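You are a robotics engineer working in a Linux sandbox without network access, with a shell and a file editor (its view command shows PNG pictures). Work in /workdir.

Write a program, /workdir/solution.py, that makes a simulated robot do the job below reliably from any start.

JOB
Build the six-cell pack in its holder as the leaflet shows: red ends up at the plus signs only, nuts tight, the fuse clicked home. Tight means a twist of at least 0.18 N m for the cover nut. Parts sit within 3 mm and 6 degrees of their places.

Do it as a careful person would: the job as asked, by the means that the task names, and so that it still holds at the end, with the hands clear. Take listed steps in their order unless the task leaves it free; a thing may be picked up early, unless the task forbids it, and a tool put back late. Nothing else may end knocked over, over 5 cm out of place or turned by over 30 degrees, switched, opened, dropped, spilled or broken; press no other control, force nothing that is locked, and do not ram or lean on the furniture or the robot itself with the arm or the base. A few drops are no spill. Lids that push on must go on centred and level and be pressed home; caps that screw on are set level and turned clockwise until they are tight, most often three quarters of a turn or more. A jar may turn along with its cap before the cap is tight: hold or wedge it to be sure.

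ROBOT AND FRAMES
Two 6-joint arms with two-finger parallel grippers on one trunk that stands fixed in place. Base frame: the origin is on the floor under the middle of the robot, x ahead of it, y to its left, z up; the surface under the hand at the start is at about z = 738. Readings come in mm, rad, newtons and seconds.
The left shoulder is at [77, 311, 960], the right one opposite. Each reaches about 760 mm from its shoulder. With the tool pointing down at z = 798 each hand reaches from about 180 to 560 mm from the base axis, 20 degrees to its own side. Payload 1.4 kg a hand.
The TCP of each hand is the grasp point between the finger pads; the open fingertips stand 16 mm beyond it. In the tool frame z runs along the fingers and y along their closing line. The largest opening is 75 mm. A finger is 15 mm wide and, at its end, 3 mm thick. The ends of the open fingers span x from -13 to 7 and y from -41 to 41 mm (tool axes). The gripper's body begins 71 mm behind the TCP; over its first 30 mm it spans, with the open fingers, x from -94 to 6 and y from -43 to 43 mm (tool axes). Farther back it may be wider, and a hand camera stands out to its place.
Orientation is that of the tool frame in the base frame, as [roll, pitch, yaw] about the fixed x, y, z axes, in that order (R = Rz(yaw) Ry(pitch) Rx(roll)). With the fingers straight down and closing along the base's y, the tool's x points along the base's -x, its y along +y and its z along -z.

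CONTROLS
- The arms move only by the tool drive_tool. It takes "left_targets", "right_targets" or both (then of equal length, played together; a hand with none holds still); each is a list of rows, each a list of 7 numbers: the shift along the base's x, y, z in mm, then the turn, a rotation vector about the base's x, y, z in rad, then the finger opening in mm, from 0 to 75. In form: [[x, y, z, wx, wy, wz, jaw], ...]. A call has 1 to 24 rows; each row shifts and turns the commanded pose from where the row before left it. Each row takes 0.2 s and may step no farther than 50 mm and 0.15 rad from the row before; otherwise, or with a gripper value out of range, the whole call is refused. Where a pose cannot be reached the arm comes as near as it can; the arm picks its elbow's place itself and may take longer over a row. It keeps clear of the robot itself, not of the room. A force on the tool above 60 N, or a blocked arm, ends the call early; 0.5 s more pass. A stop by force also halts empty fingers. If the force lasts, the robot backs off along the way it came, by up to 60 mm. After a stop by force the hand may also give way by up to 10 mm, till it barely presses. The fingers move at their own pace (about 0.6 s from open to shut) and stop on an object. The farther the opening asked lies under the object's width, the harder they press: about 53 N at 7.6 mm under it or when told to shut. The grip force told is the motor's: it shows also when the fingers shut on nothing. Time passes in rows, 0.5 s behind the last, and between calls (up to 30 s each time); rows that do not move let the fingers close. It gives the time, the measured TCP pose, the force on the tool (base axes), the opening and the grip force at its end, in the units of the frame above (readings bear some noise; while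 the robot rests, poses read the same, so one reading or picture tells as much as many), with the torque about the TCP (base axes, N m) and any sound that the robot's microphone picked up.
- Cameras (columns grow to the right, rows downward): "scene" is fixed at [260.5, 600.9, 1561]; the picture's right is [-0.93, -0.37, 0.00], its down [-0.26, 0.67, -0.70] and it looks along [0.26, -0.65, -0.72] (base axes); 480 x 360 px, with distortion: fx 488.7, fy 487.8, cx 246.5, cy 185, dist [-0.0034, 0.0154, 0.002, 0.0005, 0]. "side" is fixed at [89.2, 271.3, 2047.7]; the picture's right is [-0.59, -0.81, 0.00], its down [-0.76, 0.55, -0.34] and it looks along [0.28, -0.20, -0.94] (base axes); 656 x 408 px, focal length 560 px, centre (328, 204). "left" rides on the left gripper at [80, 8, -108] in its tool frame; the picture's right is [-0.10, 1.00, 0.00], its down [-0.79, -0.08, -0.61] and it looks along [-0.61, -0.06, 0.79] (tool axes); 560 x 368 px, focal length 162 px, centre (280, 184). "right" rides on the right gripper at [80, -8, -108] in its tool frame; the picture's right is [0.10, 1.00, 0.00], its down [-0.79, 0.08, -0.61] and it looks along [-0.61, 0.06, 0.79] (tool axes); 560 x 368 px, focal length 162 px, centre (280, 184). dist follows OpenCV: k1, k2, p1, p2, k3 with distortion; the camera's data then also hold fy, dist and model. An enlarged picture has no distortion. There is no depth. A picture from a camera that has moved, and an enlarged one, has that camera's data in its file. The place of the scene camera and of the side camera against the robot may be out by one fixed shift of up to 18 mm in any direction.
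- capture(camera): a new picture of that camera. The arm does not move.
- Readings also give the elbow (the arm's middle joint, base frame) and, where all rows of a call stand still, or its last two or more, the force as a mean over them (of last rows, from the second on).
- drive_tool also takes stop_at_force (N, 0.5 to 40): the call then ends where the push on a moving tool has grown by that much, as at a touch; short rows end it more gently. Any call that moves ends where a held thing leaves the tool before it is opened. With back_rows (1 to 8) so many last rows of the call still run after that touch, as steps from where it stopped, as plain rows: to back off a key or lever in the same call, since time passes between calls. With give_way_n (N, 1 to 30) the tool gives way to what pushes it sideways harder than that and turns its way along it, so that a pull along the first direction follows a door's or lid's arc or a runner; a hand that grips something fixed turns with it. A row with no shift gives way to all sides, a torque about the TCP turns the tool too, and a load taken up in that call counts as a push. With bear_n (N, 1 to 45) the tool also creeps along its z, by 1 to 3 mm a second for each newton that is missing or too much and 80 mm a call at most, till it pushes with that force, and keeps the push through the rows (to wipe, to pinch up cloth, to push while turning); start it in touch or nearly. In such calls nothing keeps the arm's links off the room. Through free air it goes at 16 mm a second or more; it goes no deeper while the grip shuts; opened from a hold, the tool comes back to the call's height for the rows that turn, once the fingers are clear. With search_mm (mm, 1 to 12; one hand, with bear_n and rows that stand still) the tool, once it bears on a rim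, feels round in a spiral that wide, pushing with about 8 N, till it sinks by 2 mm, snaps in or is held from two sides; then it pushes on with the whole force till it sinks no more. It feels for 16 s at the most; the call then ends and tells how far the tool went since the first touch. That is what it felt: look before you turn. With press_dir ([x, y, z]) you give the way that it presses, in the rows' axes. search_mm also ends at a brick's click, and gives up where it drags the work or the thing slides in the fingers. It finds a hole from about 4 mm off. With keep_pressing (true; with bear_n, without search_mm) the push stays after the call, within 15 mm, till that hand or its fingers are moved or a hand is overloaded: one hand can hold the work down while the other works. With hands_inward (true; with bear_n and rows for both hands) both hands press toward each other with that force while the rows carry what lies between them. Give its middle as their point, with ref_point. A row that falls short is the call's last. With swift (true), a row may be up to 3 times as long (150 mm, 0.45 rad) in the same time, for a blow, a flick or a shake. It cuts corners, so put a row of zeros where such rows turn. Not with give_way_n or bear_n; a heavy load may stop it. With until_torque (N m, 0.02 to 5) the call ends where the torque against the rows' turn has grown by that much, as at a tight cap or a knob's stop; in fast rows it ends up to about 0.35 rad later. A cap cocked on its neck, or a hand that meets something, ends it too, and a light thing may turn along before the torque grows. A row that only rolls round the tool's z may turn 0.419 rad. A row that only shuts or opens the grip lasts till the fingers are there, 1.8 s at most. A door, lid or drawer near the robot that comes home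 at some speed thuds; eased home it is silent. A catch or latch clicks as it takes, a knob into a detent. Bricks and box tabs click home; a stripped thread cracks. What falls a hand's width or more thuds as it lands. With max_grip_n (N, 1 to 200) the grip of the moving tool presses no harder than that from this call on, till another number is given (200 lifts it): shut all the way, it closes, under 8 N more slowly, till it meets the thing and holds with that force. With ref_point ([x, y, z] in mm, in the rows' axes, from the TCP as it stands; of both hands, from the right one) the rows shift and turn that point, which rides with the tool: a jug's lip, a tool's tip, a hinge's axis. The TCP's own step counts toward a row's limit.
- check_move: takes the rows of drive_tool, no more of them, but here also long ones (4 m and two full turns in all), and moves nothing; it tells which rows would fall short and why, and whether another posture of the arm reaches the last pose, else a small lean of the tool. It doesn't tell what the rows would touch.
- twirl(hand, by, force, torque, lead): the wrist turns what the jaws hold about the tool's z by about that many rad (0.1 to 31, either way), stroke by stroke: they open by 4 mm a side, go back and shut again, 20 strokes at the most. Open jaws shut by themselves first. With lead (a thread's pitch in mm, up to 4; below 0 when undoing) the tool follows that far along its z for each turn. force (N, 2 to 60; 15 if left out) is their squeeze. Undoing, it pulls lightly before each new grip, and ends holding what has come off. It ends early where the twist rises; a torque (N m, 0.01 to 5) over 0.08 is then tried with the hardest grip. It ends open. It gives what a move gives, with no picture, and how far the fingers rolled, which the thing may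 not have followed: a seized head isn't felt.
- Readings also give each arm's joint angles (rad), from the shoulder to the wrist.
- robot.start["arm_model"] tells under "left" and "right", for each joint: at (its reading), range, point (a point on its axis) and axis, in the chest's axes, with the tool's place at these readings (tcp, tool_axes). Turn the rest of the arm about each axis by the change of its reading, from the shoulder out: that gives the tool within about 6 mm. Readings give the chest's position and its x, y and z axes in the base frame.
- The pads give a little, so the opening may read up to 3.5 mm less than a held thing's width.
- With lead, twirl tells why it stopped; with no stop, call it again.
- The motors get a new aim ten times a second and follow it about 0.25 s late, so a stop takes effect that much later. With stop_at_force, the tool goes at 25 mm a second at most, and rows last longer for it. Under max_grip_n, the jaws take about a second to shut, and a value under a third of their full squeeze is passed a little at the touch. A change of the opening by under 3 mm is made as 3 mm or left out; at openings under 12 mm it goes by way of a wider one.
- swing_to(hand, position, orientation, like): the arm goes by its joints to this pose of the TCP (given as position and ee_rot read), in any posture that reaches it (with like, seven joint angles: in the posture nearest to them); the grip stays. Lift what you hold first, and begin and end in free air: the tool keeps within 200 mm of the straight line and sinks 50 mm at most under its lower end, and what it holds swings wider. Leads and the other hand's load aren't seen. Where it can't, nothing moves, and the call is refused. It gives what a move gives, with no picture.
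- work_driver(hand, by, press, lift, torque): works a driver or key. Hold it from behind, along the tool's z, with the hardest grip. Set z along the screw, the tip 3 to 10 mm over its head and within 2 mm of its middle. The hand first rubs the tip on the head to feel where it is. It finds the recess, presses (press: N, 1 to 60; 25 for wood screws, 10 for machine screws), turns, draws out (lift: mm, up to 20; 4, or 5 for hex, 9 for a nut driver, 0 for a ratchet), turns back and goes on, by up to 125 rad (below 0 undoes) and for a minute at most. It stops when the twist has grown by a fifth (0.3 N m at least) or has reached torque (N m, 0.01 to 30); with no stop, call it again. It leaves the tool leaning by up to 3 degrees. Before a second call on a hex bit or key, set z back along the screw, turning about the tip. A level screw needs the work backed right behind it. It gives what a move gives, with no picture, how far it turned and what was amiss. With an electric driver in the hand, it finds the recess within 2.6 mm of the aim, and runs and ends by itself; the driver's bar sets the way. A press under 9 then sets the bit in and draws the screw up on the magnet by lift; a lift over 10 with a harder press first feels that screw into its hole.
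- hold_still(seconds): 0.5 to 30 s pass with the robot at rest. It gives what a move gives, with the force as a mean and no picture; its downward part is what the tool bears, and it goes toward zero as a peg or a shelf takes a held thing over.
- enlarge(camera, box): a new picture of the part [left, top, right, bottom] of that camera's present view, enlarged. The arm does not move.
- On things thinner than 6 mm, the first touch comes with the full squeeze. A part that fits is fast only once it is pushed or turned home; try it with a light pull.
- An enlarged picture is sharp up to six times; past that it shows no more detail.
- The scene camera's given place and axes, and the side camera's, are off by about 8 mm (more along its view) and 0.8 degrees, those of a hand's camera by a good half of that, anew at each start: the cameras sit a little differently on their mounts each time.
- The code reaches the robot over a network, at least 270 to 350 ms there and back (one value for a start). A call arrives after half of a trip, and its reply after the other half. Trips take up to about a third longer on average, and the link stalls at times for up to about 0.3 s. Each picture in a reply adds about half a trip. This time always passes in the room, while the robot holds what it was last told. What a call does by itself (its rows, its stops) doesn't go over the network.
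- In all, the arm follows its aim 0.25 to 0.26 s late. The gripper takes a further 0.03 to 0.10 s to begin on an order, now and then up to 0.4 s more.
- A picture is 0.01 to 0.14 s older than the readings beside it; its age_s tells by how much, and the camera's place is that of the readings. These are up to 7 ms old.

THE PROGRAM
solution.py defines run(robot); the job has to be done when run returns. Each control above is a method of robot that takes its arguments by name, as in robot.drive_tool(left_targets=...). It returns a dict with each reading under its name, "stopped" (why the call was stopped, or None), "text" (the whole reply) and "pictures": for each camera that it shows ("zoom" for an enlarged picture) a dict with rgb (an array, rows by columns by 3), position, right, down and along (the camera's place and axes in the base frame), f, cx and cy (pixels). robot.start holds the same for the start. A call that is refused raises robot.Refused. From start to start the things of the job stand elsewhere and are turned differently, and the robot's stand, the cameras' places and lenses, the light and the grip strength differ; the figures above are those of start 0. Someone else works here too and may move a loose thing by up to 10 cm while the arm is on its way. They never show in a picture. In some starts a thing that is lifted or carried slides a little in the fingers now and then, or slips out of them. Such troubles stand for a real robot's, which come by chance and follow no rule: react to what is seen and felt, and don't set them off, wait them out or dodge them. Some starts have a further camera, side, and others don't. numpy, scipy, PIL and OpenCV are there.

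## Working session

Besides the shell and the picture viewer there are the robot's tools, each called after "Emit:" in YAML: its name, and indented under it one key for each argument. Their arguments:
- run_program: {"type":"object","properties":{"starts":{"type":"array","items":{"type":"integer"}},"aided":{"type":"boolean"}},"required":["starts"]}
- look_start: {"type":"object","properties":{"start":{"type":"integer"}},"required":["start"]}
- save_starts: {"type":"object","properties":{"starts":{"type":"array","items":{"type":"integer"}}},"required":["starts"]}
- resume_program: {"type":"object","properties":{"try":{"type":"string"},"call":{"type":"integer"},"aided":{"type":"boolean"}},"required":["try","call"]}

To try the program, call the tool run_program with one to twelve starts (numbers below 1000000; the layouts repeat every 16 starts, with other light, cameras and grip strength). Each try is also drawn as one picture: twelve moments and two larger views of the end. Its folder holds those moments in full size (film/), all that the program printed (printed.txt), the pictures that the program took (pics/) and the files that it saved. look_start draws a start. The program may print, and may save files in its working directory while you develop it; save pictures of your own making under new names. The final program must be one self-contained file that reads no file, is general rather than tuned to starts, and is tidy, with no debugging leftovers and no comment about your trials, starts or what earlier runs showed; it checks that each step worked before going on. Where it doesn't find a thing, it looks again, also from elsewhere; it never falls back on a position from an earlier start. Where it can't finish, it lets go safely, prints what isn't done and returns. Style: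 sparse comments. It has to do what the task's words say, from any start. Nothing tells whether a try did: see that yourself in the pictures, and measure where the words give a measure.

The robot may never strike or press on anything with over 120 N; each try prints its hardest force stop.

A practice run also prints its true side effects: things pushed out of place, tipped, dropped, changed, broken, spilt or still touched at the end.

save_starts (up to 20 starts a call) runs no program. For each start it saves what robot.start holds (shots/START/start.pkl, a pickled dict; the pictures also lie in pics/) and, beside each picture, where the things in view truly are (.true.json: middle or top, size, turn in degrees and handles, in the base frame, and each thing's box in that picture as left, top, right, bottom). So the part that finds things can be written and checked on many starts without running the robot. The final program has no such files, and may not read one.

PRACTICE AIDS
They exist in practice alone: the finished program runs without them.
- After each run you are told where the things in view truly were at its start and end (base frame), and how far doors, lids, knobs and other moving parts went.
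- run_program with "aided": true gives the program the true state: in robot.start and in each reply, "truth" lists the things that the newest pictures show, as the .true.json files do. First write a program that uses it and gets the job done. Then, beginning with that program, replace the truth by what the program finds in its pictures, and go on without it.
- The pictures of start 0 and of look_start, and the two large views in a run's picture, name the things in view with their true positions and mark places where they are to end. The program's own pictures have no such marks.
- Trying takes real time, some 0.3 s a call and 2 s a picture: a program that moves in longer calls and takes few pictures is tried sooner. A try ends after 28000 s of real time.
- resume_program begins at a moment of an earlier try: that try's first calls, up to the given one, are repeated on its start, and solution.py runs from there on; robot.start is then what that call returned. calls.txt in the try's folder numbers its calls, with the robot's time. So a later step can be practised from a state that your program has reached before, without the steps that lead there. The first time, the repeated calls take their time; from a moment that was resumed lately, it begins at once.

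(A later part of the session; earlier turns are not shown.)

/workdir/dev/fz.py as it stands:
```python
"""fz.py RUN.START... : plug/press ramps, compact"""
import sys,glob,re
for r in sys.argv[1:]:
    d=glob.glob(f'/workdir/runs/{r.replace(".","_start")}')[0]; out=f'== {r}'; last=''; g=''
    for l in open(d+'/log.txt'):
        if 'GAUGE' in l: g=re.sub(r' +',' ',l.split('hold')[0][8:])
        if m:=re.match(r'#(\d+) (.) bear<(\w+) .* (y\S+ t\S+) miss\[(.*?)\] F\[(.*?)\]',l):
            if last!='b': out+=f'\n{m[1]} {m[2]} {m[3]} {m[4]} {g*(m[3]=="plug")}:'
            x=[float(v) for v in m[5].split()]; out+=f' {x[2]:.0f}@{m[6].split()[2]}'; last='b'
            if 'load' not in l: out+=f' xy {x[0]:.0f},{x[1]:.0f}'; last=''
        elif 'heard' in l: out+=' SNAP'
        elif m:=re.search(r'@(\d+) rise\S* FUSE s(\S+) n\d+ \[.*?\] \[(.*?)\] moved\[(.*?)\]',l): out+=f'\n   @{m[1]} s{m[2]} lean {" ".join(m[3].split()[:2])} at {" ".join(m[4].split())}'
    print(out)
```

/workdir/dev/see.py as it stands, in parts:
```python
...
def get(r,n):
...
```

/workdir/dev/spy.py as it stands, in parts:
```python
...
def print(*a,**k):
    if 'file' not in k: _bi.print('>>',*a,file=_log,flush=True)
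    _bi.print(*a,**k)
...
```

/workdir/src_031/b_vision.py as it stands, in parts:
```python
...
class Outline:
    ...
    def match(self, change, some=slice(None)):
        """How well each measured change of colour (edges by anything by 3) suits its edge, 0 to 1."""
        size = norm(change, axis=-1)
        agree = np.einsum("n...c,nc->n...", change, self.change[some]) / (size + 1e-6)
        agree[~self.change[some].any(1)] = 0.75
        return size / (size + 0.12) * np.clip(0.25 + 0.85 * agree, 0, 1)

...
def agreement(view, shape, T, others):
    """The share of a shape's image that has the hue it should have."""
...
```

```bash
cd /workdir; cp -r src src_033; for s in 16 17 19 20 21 22 23 24 25 26 28 31; do echo -n "$s: "; grep -E "^STEP|^calls" runs/033_start$s/log.txt | awk '/STEP/{printf "%d ", $4-p; p=$4} /^calls/{print $2-p, "real",int($4),"cpu",int($6)}'; done; grep -nE "PICK|>>|NOTE" runs/033_start21/log.txt | cut -c1-170 | tail -22
```

```text
16: 43 30 27 37 56 34 32 60 63 246 168 109 real 1993 cpu 98
17: 42 53 34 36 33 62 33 124 77 158 141 100 real 1814 cpu 100
19: 42 31 28 30 34 56 30 40 49 146 136 87 real 1712 cpu 81
20: 42 27 32 30 33 34 32 90 54 160 150 56 real 1557 cpu 91
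21: 42 29 33 30 29 31 50 54 80 140 131 502 real 2592 cpu 125
22: 42 29 27 30 27 84 28 61 55 134 133 164 real 1832 cpu 100
23: 43 31 31 33 29 28 28 75 80 142 197 61 real 1740 cpu 86
24: 43 31 33 30 31 27 34 146 59 180 184 96 real 1898 cpu 96
25: 42 66 31 32 57 51 34 46 98 139 133 114 real 1956 cpu 93
26: 42 34 31 32 29 52 32 68 79 155 161 119 real 1795 cpu 99
28: 57 31 51 32 28 30 29 73 93 137 147 144 real 1946 cpu 98
31: 43 30 31 38 66 33 53 44 70 140 151 170 real 1893 cpu 91
56:PICK red-up cell left ease 2.16 w21.0 sw0 x0 from [558.7 337.  812.3] y0 t25 to [517.   43.5 841.9] y-25 t25
112:PICK red-up cell right ease 2.06 w21.0 sw0 x0 from [259.6 122.1 810.2] y75 t45 to [489.8  58.8 839.7] y50 t45
171:PICK red-up cell left ease 2.10 w21.0 sw0 x0 from [340.2 262.8 812.7] y-0 t35 to [498.   20.8 840.9] y-85 t35
227:PICK red-down cell left ease 1.35 w21.0 sw0 x0 from [539.8 249.3 815.9] y-7 t50 to [513.9  71.5 839.1] y-41 t50
287:PICK red-down cell left ease 1.33 w21.0 sw0 x0 from [468.9 240.1 815.9] y-7 t46 to [517.3  21.9 839.7] y-40 t45
349:PICK red-down cell left ease 1.30 w21.0 sw0 x0 from [575.5 253.4 816.8] y-7 t45 to [490.9  44.1 839.7] y-41 t45
442:PICK contact board right ease 1.66 w49.0 sw0 x0 from [ 294.2 -166.9  761.2] y27 t-20 to [290.8  -1.3 761.5] y-60 t-20
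461:PICK contact board left ease 1.66 w49.0 sw0 x0 from [286.9   5.3 760.9] y-60 t35 to [508.   46.6 843.9] y-86 t35
538:PICK cover right ease 1.61 w58 sw0 x0 from [633.7 -58.9 791.6] y7 t45 to [509.4  33.7 830.2] y94 t45
542:>> cover: the cover is not as it was seen
563:PICK cover right ease 1.66 w58 sw0 x0 from [ 642.3 -134.4  791.5] y7 t45 to [509.   33.5 830.2] y94 t45
690:PICK nut left ease 1.60 w18 sw0 x-0 from [ 405.4 -102.1  760.2] y-45 t30 to [509.2  -0.8 859.9] y-55 t30
902:   NOTE 509 stopped in row 5 (right hand): the torque grew by the amount asked; the commanded pose is now the measured one
907:   NOTE 513 stopped in row 3 (right hand): the torque grew by the amount asked; the commanded pose is now the measured one
921:PICK nut right ease 1.57 w18 sw0 x0 from [ 511.  -231.2  759.6] y15 t40 to [499.4  84.5 859.1] y20 t40
1132:   NOTE 640 stopped in row 22 (left hand): the torque grew by the amount asked; the commanded pose is now the measured one
1137:   NOTE 644 stopped in row 3 (left hand): the torque grew by the amount asked; the commanded pose is now the measured one
1152:PICK fuse right ease 1.48 w31.7 sw0 x-7 from [395.4  22.5 759. ] y100 t10 to [ 294.2 -304.   761.5] y-90 t10
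1176:PICK fuse right ease 1.48 w29 sw0 x0 from [ 305.8 -300.   761.6] y-0 t-15 to [495.5  39.1 865. ] y5 t75
1918:>> fuse: the fuse does not go in
1946:PICK fuse right ease 1.47 w29 sw0 x0 from [ 307.5 -116.1  761.3] y30 t-15 to [495.8  39.7 865. ] y5 t75
```

```bash
cd /workdir && cat dev/g.py; sed -n 1176,1290p runs/033_start21/log.txt | grep -vE "anchor|find<" | cut -c1-200 | head -70
```

```text
"""g.py RUN.START from to : gauge trace, one short item per step"""
import sys,glob,re
d=glob.glob(f'/workdir/runs/{sys.argv[1].replace(".","_start")}')[0]; a,b=map(int,sys.argv[2:4]); n=0; out=''; ex=''
for l in open(d+'/log.txt'):
    if m:=re.match(r'(?:#|  @)(\d+)',l): n=int(m[1])
    if not a<=n<=b: continue
    if l.startswith(('PICK','>>')): out+='\n'+l
    if m:=re.match(r'#\d+ (.) (cross<watchers|insert|wiggle).*? (\[.*\] y\S+ t\S+)',l): out+=f'{m[2]} {m[3] if "cross" in m[2] else ""}\n' if m[2]!='wiggle' else 'W'
    if m:=re.search(r'miss\[(.*?)\] F\[(.*?)\]',l): ex='m'+','.join(f'{float(x):.0f}' for x in m[1].split())+' F'+m[2].split()[2]+(' L'+re.search(r"load': -(\S+)}",l)[1] if "load'" in l else '')
    if m:=re.search(r'read<\S+ \S+ s(\S+) n(\d+)',l): ex+=f' {m[1][1:]}/{m[2]}'
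    if m:=re.match(r'   GAUGE \[(.*?)\] \[(.*?)\]',l): out+=f'{n} '+' '.join(m[1].split())+' ('+' '.join(f'{float(x):.0f}' for x in m[2].split())+f') {ex}\n'; ex=''
print(out.replace('-0,','0,').replace('-0 ','0 ').replace('-0)','0)'))
PICK fuse right ease 1.48 w29 sw0 x0 from [ 305.8 -300.   761.6] y-0 t-15 to [495.5  39.1 865. ] y5 t75
#675 r cross<travel n29 [ 305.8 -300.   811.6] y-0 t-15 miss[-0.4  0.1 -0.4] F[0 0 1] M[-0.03  0.04  0.01] w40.1/0 
  @676 sight<pick FUSE s0.62 n125 [ 289.5 -298.1  745.2] [90.  -1.3 89.5] moved[-0.5  1.9 -3. ] 0.0s
#677 r pick<fetch n4 [ 305.3 -298.6  778.6] y-1 t-15 miss[-1.   1.1  0.2] F[0 0 2] M[-0.01  0.04  0.05] w40.1/0 
#678 r trim<pick n1 [ 305.3 -298.6  778.6] y-1 t-15 miss[-0.9 -0.2 -1.2] F[-4  1  2] M[-0.02 -0.04 -0.02] w40.1/0 
  @679 sight<pick FUSE s0.68 n144 [ 289.  -298.6  747.4] [89.8  0.2 89.4] moved[-0.6 -0.5  2.1] 0.0s
#680 r pick<fetch n3 [ 304.6 -298.7  760.8] y-1 t-15 miss[ 0.3 -0.7 -0.2] F[0 1 1] M[0.02 0.   0.02] w40.1/0 
#681 r trim<pick n1 [ 304.6 -298.7  760.8] y-1 t-15 miss[-0.2  0.4 -0.1] F[ 0 -1  0] M[0.02 0.02 0.02] w40.1/0 
#682 r pick<fetch n1 [ 304.6 -298.7  757.8] y-1 t-15 miss[0.4 0.3 1. ] F[0 0 4] M[-0.1  -0.09  0.04] w40.0/0 
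#683 r pick<fetch grip 0 F[1 0 2] M[-0.02 -0.03  0.05] w28.1/60
#684 r pick<fetch n5 [ 304.6 -298.7  797.8] y-1 t-15 miss[-1.7  0.  -2.8] F[ 2  0 -1] M[ 0.02 -0.04  0.  ] w28.1/60 
  @685 sight_held<pick FUSE s0.68 n121 [ 288.1 -299.1  780. ] [90.3  0.3 89.3] moved[-0.5  0.7 -2.1] 0.0s
  @685 sight_held<pick FUSE s0.69 n130 [ 287.3 -299.1  782.5] [93.1 -0.2 89.5] moved[-3.7  0.8  6.4] 0.1s
#687 r cross<travel n29 [495.2  38.7 892.8] y5 t76 miss[-1.4  1.3 -0.2] F[0 1 3] M[-0.02  0.07  0.  ] w28.1/60 
#688 l cross<watchers n17 [492.4 197.5 943.5] y-25 t45 miss[0.1 0.1 0.2] F[-1  0  1] M[0.   0.   0.01] w75.0/0 
  @689 sight_held<insert FUSE s0.64 n119 [509.6  41.  878.1] [ 1.3 -0.1 94.2] moved[ 0.7  0.1 -0.1] 0.0s
  @689 sight_held<insert FUSE s0.74 n136 [509.4  41.  878.3] [ 5.3  0.  94. ] moved[-5.5 -0.4 -3.3] 0.1s
  @691 read<__init__ FUSE s0.86 n71 [507.8  38.4 878. ] [ 0.8  0.7 94.6] moved[-0.5 -2.8  3. ] 0.0s
  @693 read<__init__ FUSE s0.73 n132 [510.   41.1 878.3] [ 2.8 -0.3 93.9] moved[ 0.6  0.1 -0. ] 0.1s
   GAUGE [ -1.4  -2.6 128.6] [-1.4 -0.3  0.1] hold [12.3  0.6 18.4] [-101.2   -0.5   90.7]
#694 r feed<insert n4 [495.6  40.2 879.7] y5 t77 miss[-0.3  0.4 -0.2] F[0 0 1] M[ 0.    0.03 -0.03] w28.1/60 
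  @695 read<feed FUSE s0.67 n64 [508.   41.4 866.1] [-1.4 -0.6 95. ] moved[-0.8 -0.5 -0.5] 0.0s
  @696 read<feed FUSE s0.72 n134 [511.3  41.9 865.3] [ 2.6 -0.7 94.2] moved[-0.2 -0.   0. ] 0.0s
   GAUGE [ -2.3  -1.1 115.9] [-1.2  0.5  0.3] hold [12.3  0.6 18.2] [-100.3   -0.4   90.5]
#697 r feed<insert n2 [496.   39.5 874.5] y4 t78 miss[ 0.3 -0.5 -0.6] F[1 1 0] M[-0.01  0.08 -0.04] w28.1/60 
  @698 read<feed FUSE s0.54 n50 [508.7  39.5 861.5] [-2.  -0.1 94. ] moved[-1.  -0.9  0.2] 0.0s
  @699 read<feed FUSE s0.79 n139 [512.4  40.3 860. ] [ 1.7  0.3 94.6] moved[-0.2 -0.  -0. ] 0.0s
   GAUGE [  0.3  -0.4 110.8] [ 0.1 -0.1 -0.1] hold [12.3  0.6 18. ] [-99.6   0.3  89.8]
#700 r feed<insert n1 [495.7  41.3 872.6] y4 t78 miss[-0.4 -1.1 -1.5] F[-3 -2  3] M[-0.01  0.04  0.  ] w28.1/60 
  @701 read<feed FUSE s0.67 n50 [508.9  39.6 858.8] [-2.3 -0.4 96.1] moved[ 0.8 -1.   0.3] 0.0s
  @702 read<feed FUSE s0.75 n117 [511.8  41.1 857.5] [ 2.8  0.7 95.4] moved[0.1 0.1 0.1] 0.0s
   GAUGE [ -0.3  -0.7 108.5] [ 0.7 -0.6  1.7] hold [12.2  0.6 18.1] [-98.6   1.1  89.4]
#703 r feed<insert n3 [496.   42.7 872.3] y3 t77 miss[-0.6 -1.4 -0.5] F[-2 -2  0] M[-0.03 -0.02  0.02] w28.1/60 
  @704 read<feed FUSE s0.64 n54 [508.9  40.2 859.4] [-1.6  0.3 95.2] moved[ 0.  -0.8 -0.2] 0.0s
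  @705 read<feed FUSE s0.80 n120 [511.7  41.5 857.8] [ 2.6  0.4 94. ] moved[-0.1 -0.  -0.1] 0.0s
   GAUGE [ -0.9  -0.6 108.7] [-0.2 -0.3  0.7] hold [12.3  0.6 18. ] [-99.    1.2  89.2]
#706 r feed<insert n1 [496.   43.4 871.7] y2 t77 miss[-0.5 -1.8 -0.5] F[-1 -2  2] M[-0.02  0.    0.01] w28.1/60 {'load': -1.2}
  @707 read<feed FUSE s0.65 n49 [509.3  40.5 858.7] [-1.6 -1.1 94.5] moved[ 0.2 -0.4  0. ] 0.0s
  @708 read<feed FUSE s0.76 n117 [511.8  42.  857.3] [ 3.4  0.2 93.1] moved[-0.1 -0.   0. ] 0.0s
   GAUGE [ -1.1  -0.3 108.5] [ 0.2 -0.1  0.1] hold [12.3  0.6 18. ] [-98.5   1.3  89.1]
#709 r feed<insert n1 [495.8  43.8 871.3] y2 t77 miss[ 0.  -2.7 -1.1] F[0 1 3] M[-0.04  0.02 -0.05] w28.1/60 {'load': -2.4}
  @710 read<feed FUSE s0.62 n45 [509.5  39.8 858.4] [-1.5 -0.5 94.4] moved[-0.2 -0.7  0.6] 0.0s
  @711 read<feed FUSE s0.79 n123 [511.5  42.1 856.6] [ 3.1  0.4 93.6] moved[-0.  0. -0.] 0.0s
   GAUGE [ -1.1  -0.4 108.2] [-0.3 -0.1  0.1] hold [12.3  0.6 18. ] [-98.9   1.7  88.7]
#712 r feed<insert n1 [495.6  44.1 870.7] y2 t78 miss[-0.3 -2.2 -0.6] F[-2 -2  3] M[-0.02 -0.07  0.05] w28.1/60 {'load': -3.6}
  @713 read<feed FUSE s0.71 n52 [508.9  41.1 858.5] [-2.2 -0.8 93.9] moved[ 0.1 -0.5 -0.2] 0.0s
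  @714 read<feed FUSE s0.77 n119 [511.7  42.  856. ] [ 3.   0.2 93.1] moved[0. 0. 0.] 0.0s
   GAUGE [ -1.2  -0.4 107.8] [ 0.4  0.  -0.3] hold [12.3  0.6 18. ] [-98.6   1.6  88.9]
#715 r wiggle<feed n24 [495.6  44.1 870.7] y2 t78 miss[-0.1 -2.5 -1.1] F[-1 -1  3] M[-0.01 -0.06 -0.03] w28.1/60 {'load': -3.6}
  @716 read<feed FUSE s0.70 n50 [509.6  39.9 857.7] [-2.1 -0.4 93.9] moved[ 0.1 -0.6  0.1] 0.0s
```

```bash
cd /workdir && python dev/g.py 033.21 715 960 | cut -c1-90 | awk 'NR%2==1' | head -44; python dev/fz.py 033.21 | cut -c1-150; python dev/see.py 033.21 3 1 698p 713p 713 699p 714p 714
```

```text
W717 -1.2 -0.4 107.7 (0 0 -1) m0,-2,-1 F3 L3.6 .70/50 .81/125
insert 
729 -5.9 3.6 114.7 (4 2 0) m1,2,6 F1 .62/71 .69/126
735 -2.7 -0.1 108.9 (-1 0 1) m1,3,6 F-1 .58/49 .76/113
741 -2.3 -0.5 108.4 (0 0 0) m-1,4,6 F2 L2.4 .69/52 .80/121
747 -2.2 -0.3 108.1 (0 0 0) m-2,4,6 F4 L3.6 .64/52 .77/118
W753 -2.1 -0.3 107.8 (-1 0 0) m-2,5,5 F5 L3.6 .65/42 .77/115
759 3. 1.1 113.5 (-1 0 -4) m0,3,0 F-4 .51/41 .69/126
765 0.2 1. 111.7 (1 0 0) m1,-1,5 F0 .60/65 .72/134
771 0.4 0.9 108.8 (0 0 0) m1,-2,6 F0 .56/48 .76/114
777 -0.1 -0.2 108.3 (0 -1 -1) m0,-5,5 F4 L1.2 .66/43 .80/122
783 -0.6 -0.3 107.6 (0 0 0) m-2,-6,4 F5 L3.6 .71/46 .79/117
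W789 -0.7 -0.3 107.3 (-1 0 0) m-2,-6,4 F5 L3.6 .61/43 .77/112
795 -2.6 1.8 113.5 (-2 1 -2) m-1,-2,-1 F-3 .42/33 .76/64 .78/144
801 -2.6 -2.7 108.9 (-2 0 0) m2,2,4 F0 .61/41 .77/119
807 -0.8 -0.6 108.8 (0 0 0) m3,1,7 F2 .71/57 .79/124
813 -0.8 -0.4 108.6 (0 0 0) m3,-1,7 F3 L1.2 .60/53 .80/121
819 -1.1 -0.5 108. (0 0 -1) m4,-3,7 F4 L3.6 .62/46 .79/120
W825 -1.3 -0.5 107.7 (-1 0 0) m4,-3,7 F5 L3.6 .63/46 .82/124
831 -5.1 -1.6 116.4 (-2 0 -2) m2,-1,1 F2 .69/44 .74/140
837 1.5 -0.9 110.4 (3 0 1) m-1,3,5 F0 .38/42 .63/58 .77/124
843 -0.3 -0.5 109.2 (-1 0 0) m1,2,6 F2 .56/48 .77/121
849 -0.5 -0.7 108.7 (0 0 0) m2,1,6 F3 L1.2 .58/45 .75/114
855 -0.7 -0.7 108.2 (1 0 0) m2,2,7 F4 L2.4 .57/43 .77/113
W861 -0.7 -0.7 107.8 (-1 0 0) m2,2,6 F3 L3.6 .54/46 .80/115
insert 
873 -4.8 0.2 115.4 (-1 0 1) m1,-1,4 F2 .56/60 .71/135
879 -3. -0.6 109. (2 0 0) m1,2,5 F-1 .68/53 .83/124
885 -3.2 -0.2 108.6 (1 0 0) m1,2,5 F2 L1.2 .68/54 .75/113
891 -3.2 -0.3 108.2 (0 0 1) m0,3,5 F4 L3.6 .63/45 .84/121
W897 -3. -0.3 107.9 (0 0 0) m1,2,5 F4 L3.6 .65/44 .80/118


cross<watchers [492.8 198.  943.5] y-25 t45
950 -2. -2.2 112. (0 0 0) m-2,1,-2 F0 .83/80 .72/126
956 -2.3 1.4 109.4 (0 0 0) m-2,2,-1 F3 .36/34 .82/45 .65/101

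== 033.21
231 l press y4 t15 : -0@3 -1@5 -2@9 -3@11 -4@14 -4@16 -6@18 -6@22 -8@24 0@0 xy 1,-0
   @911 s0.20 lean 0. -0. at -0. -0. 2.6
```

View /workdir/out/a.png

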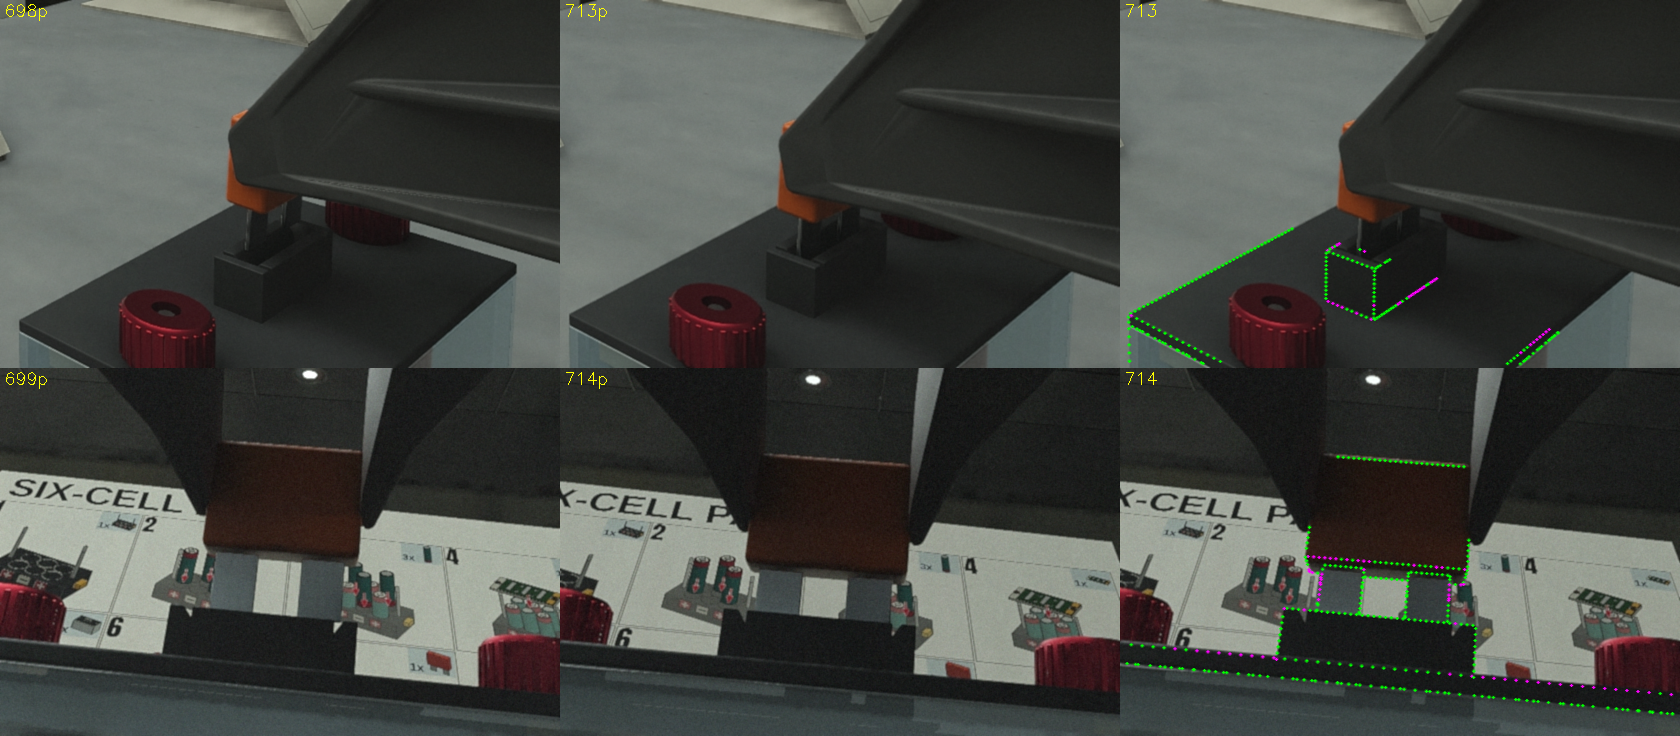

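```bash
cd /workdir && python dev/fz.py 033.{16,17,19,20,22,23,24,25,26,28,31} | grep -v "@[0-9]* s" | cut -c1-170; grep -nE "PICK|>>|NOTE" runs/033_start28/log.txt | cut -c1-220 | tail -7
```

```text
== 033.16
854 r plug y-9 t69  [ -1.9 -0.1 107. ] [-1.4 1.4 0.2] : 9@8 8@9 6@11 5@16 4@18 2@19 9@5 xy 2,1
868 r plug y-9 t68  [ 0.5 -0.1 105.1] [-3. 0.6 -0.9] : 6@4 5@5 4@7 1@10 -0@13 -2@16 6@-2 xy 1,0
893 r plug y-7 t25  [ 0.5 -0.1 105.1] [-3. 0.6 -0.9] : 4@3 4@5 3@10 3@12 -1@13 SNAP -3@18 1@0 xy 0,-0
== 033.17
841 l plug y8 t76  [ -1.1 -1. 106.2] [ 0.2 0.4 -0.2] : 9@7 7@11 6@12 3@14 1@18 -1@20 8@5 xy -2,7
855 l plug y9 t76  [ -0.7 -0.9 105.4] [0.2 1. 1.3] : 6@4 6@6 4@8 1@12 -2@15 -4@18 5@5 xy 1,2
880 l plug y7 t30  [ -0.7 -0.9 105.4] [0.2 1. 1.3] : 3@5 2@7 1@8 0@11 -2@10 SNAP -5@16 -0@-1 xy 1,-0
== 033.19
694 l plug y3 t64  [ -1.2 0.8 107.3] [-0.3 0. 0.6] : 8@3 6@6 5@7 3@10 1@13 -5@13 SNAP 3@-1 xy 5,-2
== 033.20
729 l plug y8 t80  [ -1.5 0.1 106.1] [-1.4 -0.1 2.1] : 4@4 SNAP -2@5 1@-1 xy -1,-1
== 033.22
719 l plug y9 t79  [ -0.7 0.3 106.7] [-0.7 -0. 0.6] : 11@5 9@8 7@12 4@14 2@18 0@19 11@6 xy 3,3
760 l plug y9 t80  [ 0. 0.1 107.1] [ 0.3 0.2 -0.9] : 10@5 8@7 6@10 4@13 2@13 -1@16 8@0 xy 2,-1
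774 l plug y8 t79  [ -0.4 -1. 104.9] [-1.8 0.4 1.2] : 5@3 4@2 2@6 0@9 -2@11 -5@15 6@-2 xy 1,-0
798 l plug y6 t10  [ -0.4 -1. 104.9] [-1.8 0.4 1.2] : 5@4 4@4 3@6 2@8 2@12 1@14 -1@19 -1@22 -3@23 SNAP -8@25 1@0 xy -1,0
== 033.23
365 r press y-2 t10 : -1@2 -2@6 -2@10 -3@11 -4@15 -4@16 -5@20 -6@23 -8@24 -1@-1 xy -0,-1
766 r plug y-2 t79  [ 0.6 0.1 106.7] [-0.3 0. -0.7] : 6@0 3@9 1@6 SNAP -5@12 1@1 xy 0,-2
== 033.24
855 r plug y3 t67  [ -1.7 -0.7 106.1] [-1.6 -0.4 0.3] : 7@5 5@7 1@10 -1@12 -3@16 -5@18 4@0 xy -1,1
880 r plug y1 t45  [ -1.7 -0.7 106.1] [-1.6 -0.4 0.3] : 4@2 3@6 3@10 1@12 -1@15 -2@17 SNAP -8@19 1@0 xy 0,-0
== 033.25
444 r press y-6 t15 : -3@0 -3@7 -4@9 -5@10 -6@14 -7@17 -8@18 -9@22 -11@23 -2@1 xy -2,-1
788 r plug y-9 t76  [ -0.6 0.6 106.7] [-0. 0.5 -0.5] : 11@6 9@7 6@10 3@16 -0@16 -3@19 8@6 xy -1,-2
802 r plug y-9 t76  [ -0.5 -0.6 104.3] [-1.4 -0.2 -1.2] : 5@4 4@6 2@9 -0@11 -2@13 -5@16 6@1 xy -0,1
827 r plug y-6 t15  [ -0.5 -0.6 104.3] [-1.4 -0.2 -1.2] : 5@3 4@5 3@10 2@10 1@14 -0@16 -1@18 -3@20 -6@23 SNAP -10@25 0@0 xy -1,0
== 033.26
207 l press y-2 t25 : 1@3 -0@4 -0@8 -1@12 -2@14 -3@17 -4@19 -6@22 -6@26 1@0 xy -0,1
792 r plug y-3 t75  [ -0.6 -0.6 107. ] [ 0.6 -0. -0.2] : 10@4 9@9 8@9 5@12 2@14 1@18 8@1 xy 1,-1
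820 l plug y-1 t20  [ -0.6 -0.6 107. ] [ 0.6 -0. -0.2] : 5@0 4@4 4@7 3@10 2@12 1@16 0@18 SNAP -4@20 -0@1 xy -0,-0
== 033.28
411 r press y-4 t30 : -4@0 -5@5 -5@6 -6@11 -6@13 -7@16 -7@19 -10@21 -10@25 -3@-1 xy -0,1
808 r plug y-3 t72  [ 0.5 0.1 106.5] [-0.3 -0.4 -0.8] : 9@5 8@9 5@11 3@13 2@18 1@20 5@3 xy 1,-3
835 r plug y-3 t35  [ 0.5 0.1 106.5] [-0.3 -0.4 -0.8] : 4@3 4@7 3@11 2@12 2@17 1@18 -1@20 -3@23 -8@26 SNAP -12@28 -1@1 xy -0,1
== 033.31
829 r plug y1 t73  [ -0.7 -1.5 106.5] [-0.6 0.3 0.5] : 11@5 9@8 6@13 3@15 -0@18 -1@20 7@3 xy -4,1
853 r plug y0 t30  [ -0.7 -1.5 106.5] [-0.6 0.3 0.5] : 4@2 4@8 3@9 2@10 1@16 -0@16 -3@21 -4@23 SNAP -9@24 0@-1 xy 3,1
1323:   NOTE 712 right hand out of reach, approached as far as the arm can: row 4 (row 4: joint 4 at its end (1 is at the shoulder); short by 10.0 mm and 0.035 rad)
1325:>> fuse: the right arm fell short
1345:PICK fuse right ease 1.51 w29 sw0 x0 from [330.8  54.1 759.8] y135 t-19 to [528.2 -23.3 865.6] y-3 t75
1349:>> fuse: the fuse is not as it was seen
1368:PICK fuse right ease 1.54 w29 sw0 x0 from [346.7 -35.2 760.1] y121 t-18 to [528.4 -23.4 865.7] y-3 t75
1543:   NOTE 844 heard: snap
1558:>> The pack is built.
```

```bash
cd /workdir && sed -n '1316,1325p' runs/033_start28/log.txt | cut -c1-170; for s in 16 17 19 22 25 31; do echo == $s; grep -B2 ">> red-down cell: the red-down cell is not in its" runs/033_start$s/log.txt | grep "rise" | grep MINUS | cut -c1-150; done; grep -h "rise\S* \(MINUS\|PLUS\)" runs/033_start*/log.txt | awk '{print $3,$4,$5}' | sort | awk '{a[$1]=a[$1]" "substr($2,4)"/"substr($3,2)} END{for(k in a)print k,a[k]}'
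```

```text
  @706 find<anchor COVER s0.90 n427 [540.7 -23.9 783.7] [ -0.3  -0.1 -93.4] moved[ 0.4  0.  -0.6] 0.1s
  @707 rise<tighten NUT s0.85 n91 [543.8  21.9 838.1] [ -0.1   0.1 116.8] moved[-0.1 -0.   0.6] 0.1s
   RISE nut 0.57
#708 l tighten<finish n5 [538.7  18.6 900.9] y30 t45 miss[ 1.3  1.9 -0.3] F[-7  7 -2] M[-0.03 -0.06  0.05] w28.6/0 
STEP 10 call 708 t=1334/1051 cpu 88
PICK fuse right ease 1.51 w29 sw0 x0 from [330.6  54.8 759.8] y134 t-19 to [528.3 -23.3 865.6] y-3 t75
#710 l cross<park n27 [250. 400. 950.] y10 t-0 miss[1.9 1.1 0.8] F[1 0 0] M[ 0.   -0.03 -0.02] w28.6/0 
   NOTE 712 right hand out of reach, approached as far as the arm can: row 4 (row 4: joint 4 at its end (1 is at the shoulder); short by 10.0 mm and 0.035 rad)
#712 r cross<travel n37 [331.3  55.5 811.5] y134 t-19 miss[ 26.8 -39.5  98.3] F[-1 -2  0] M[ 0.02  0.04 -0.01] w39.6/0 
>> fuse: the right arm fell short
== 16
  @167 rise<finish MINUS_CELL s1.00 n113 [542.8 -48.8 755.8] [  0.7  -0.1 128.3] moved[ 0.  -0.   0.1] 0.1s
== 17
  @234 rise<finish MINUS_CELL s0.91 n90 [567.9  40.2 763.2] [ 0.5  0.4 51. ] moved[0.  0.  0.4] 0.1s
== 19
  @197 rise<finish MINUS_CELL s0.87 n97 [544.3  45.6 745.3] [ 0.9 -0.  44.6] moved[ 0.   0.  -0.1] 0.1s
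== 22
  @216 rise<finish MINUS_CELL s0.82 n84 [507.4  80.  757.3] [ 0.6 -0.1 50.6] moved[ 0.  -0.   0.4] 0.1s
== 25
  @204 rise<finish MINUS_CELL s0.91 n93 [ 550.  -128.4  752.6] [  0.4  -0.1 128.4] moved[0.  0.  0.7] 0.1s
  @256 rise<finish MINUS_CELL s0.89 n90 [ 544.6 -177.9  751.8] [  0.6   0.2 128.3] moved[-0.   0.1  0.3] 0.2s
== 31
  @182 rise<finish MINUS_CELL s0.80 n82 [548.7   2.1 752. ] [  1.   -0.2 134.8] moved[0.  0.  0.3] 0.1s
PLUS_CELL  06/12 62/114 72/123 72/146 73/136 75/143 77/153 78/155 80/151 80/160 80/160 80/162 81/154 81/159 81/160 81/164 82/132 82/154 84/134 84/159 85/139 85/171 86/168 88/174 89/178 90/178 90/180 90/183 91/181 91/185 92/178 92/183 92/184 92/185 93/186 94/189 95/190
MINUS_CELL  09/12 35/64 66/104 70/76 71/84 72/114 72/76 75/77 75/80 80/114 80/78 80/82 81/114 81/81 81/89 82/84 82/92 83/90 83/95 84/87 85/122 86/91 86/94 87/103 87/106 87/97 88/122 88/129 88/86 88/91 89/101 89/106 89/108 89/127 89/127 89/128 89/90 89/93 90/104 90/127 90/127 90/131 91/102 91/105 91/112 91/125 91/90 91/93 92/104 92/135 92/136 92/98 94/132 96/137 97/115 00/113
```

```bash
cd /workdir/dev && cat > agr.py <<'E'
from see import *
import re
for d in sorted(glob.glob('/workdir/runs/033_start*')):
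    r='033.'+d.split('start')[1]; out=''
    for l in open(d+'/log.txt'):
        if m:=re.match(r'  @(\d+) rise\S* (\w+) s(\S+)',l):
            if m[2]=='NUT' and 'N' in out: continue
            v=get(r,int(m[1])); x=v.fits[-1]
            out+=f" {m[2][0]}{100*agreement(v,x['shape'],x['T'],x['others']):.0f}"+'x'*(float(m[3])<0.5)
    print(r,out)
E
python agr.py; python see.py 033.16 3 1 167p 167 && cp ../out/a.png ../out/a1.png; python see.py 033.25 3 1 204p 256p 256;  python -c "
import cv2,numpy as np
cv2.imwrite('../out/a.png',np.vstack([cv2.imread(f'../out/a{i}.png') for i in (1,'')]))"
```

```text
033.16  P99 P99 P99 M26 M84 M80 M52 M96 B98 C100 N98 F99 F98 F99
033.17  P99 P97 P87 M70 M26 M63 M59 M87 B33x B34x B99 C100 N97 F99 F96 F97
033.19  P99 P96 P90 M54 M20 M63 M61 M81 B98 C100 N98 F99
033.20  P99 P98 P97 M95 M79 M79 B33x B99 C100 N97 F99
033.21  P99 P87 P97 M91 M74 M97 M100 M99 B98 C68x C100 N98 F0x
033.22  P99 P97 P96 M67 M0x M34 M81 M82 M94 B98 C100 N93 F99 F98 F98
033.23  P99 P99 P99 M98 M88 M96 B34x B95 C99 C100 C100 N98 F98
033.24  P96 P99 P99 M80 M58 M92 B31x B92 C100 N97 F98 F98 F97
033.25  P26x P99 P99 P98 M23 M86 M82 M48 M93 M87 M91 B94 C100 C100 C100 N98 F98 F96 F98
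033.26  P100 P99 P96 M94 M92 M85 M87 M98 B98 C100 N97 F69 F98 F98
033.28  P95 P95 P99 M95 M78 M97 B85 C100 C100 C100 N98 F0x F0x F96 F98 F98
033.31  P97 P97 P99 M25 M90 M90 M88 M34x M98 B97 C100 N98 F97 F97 F98
```

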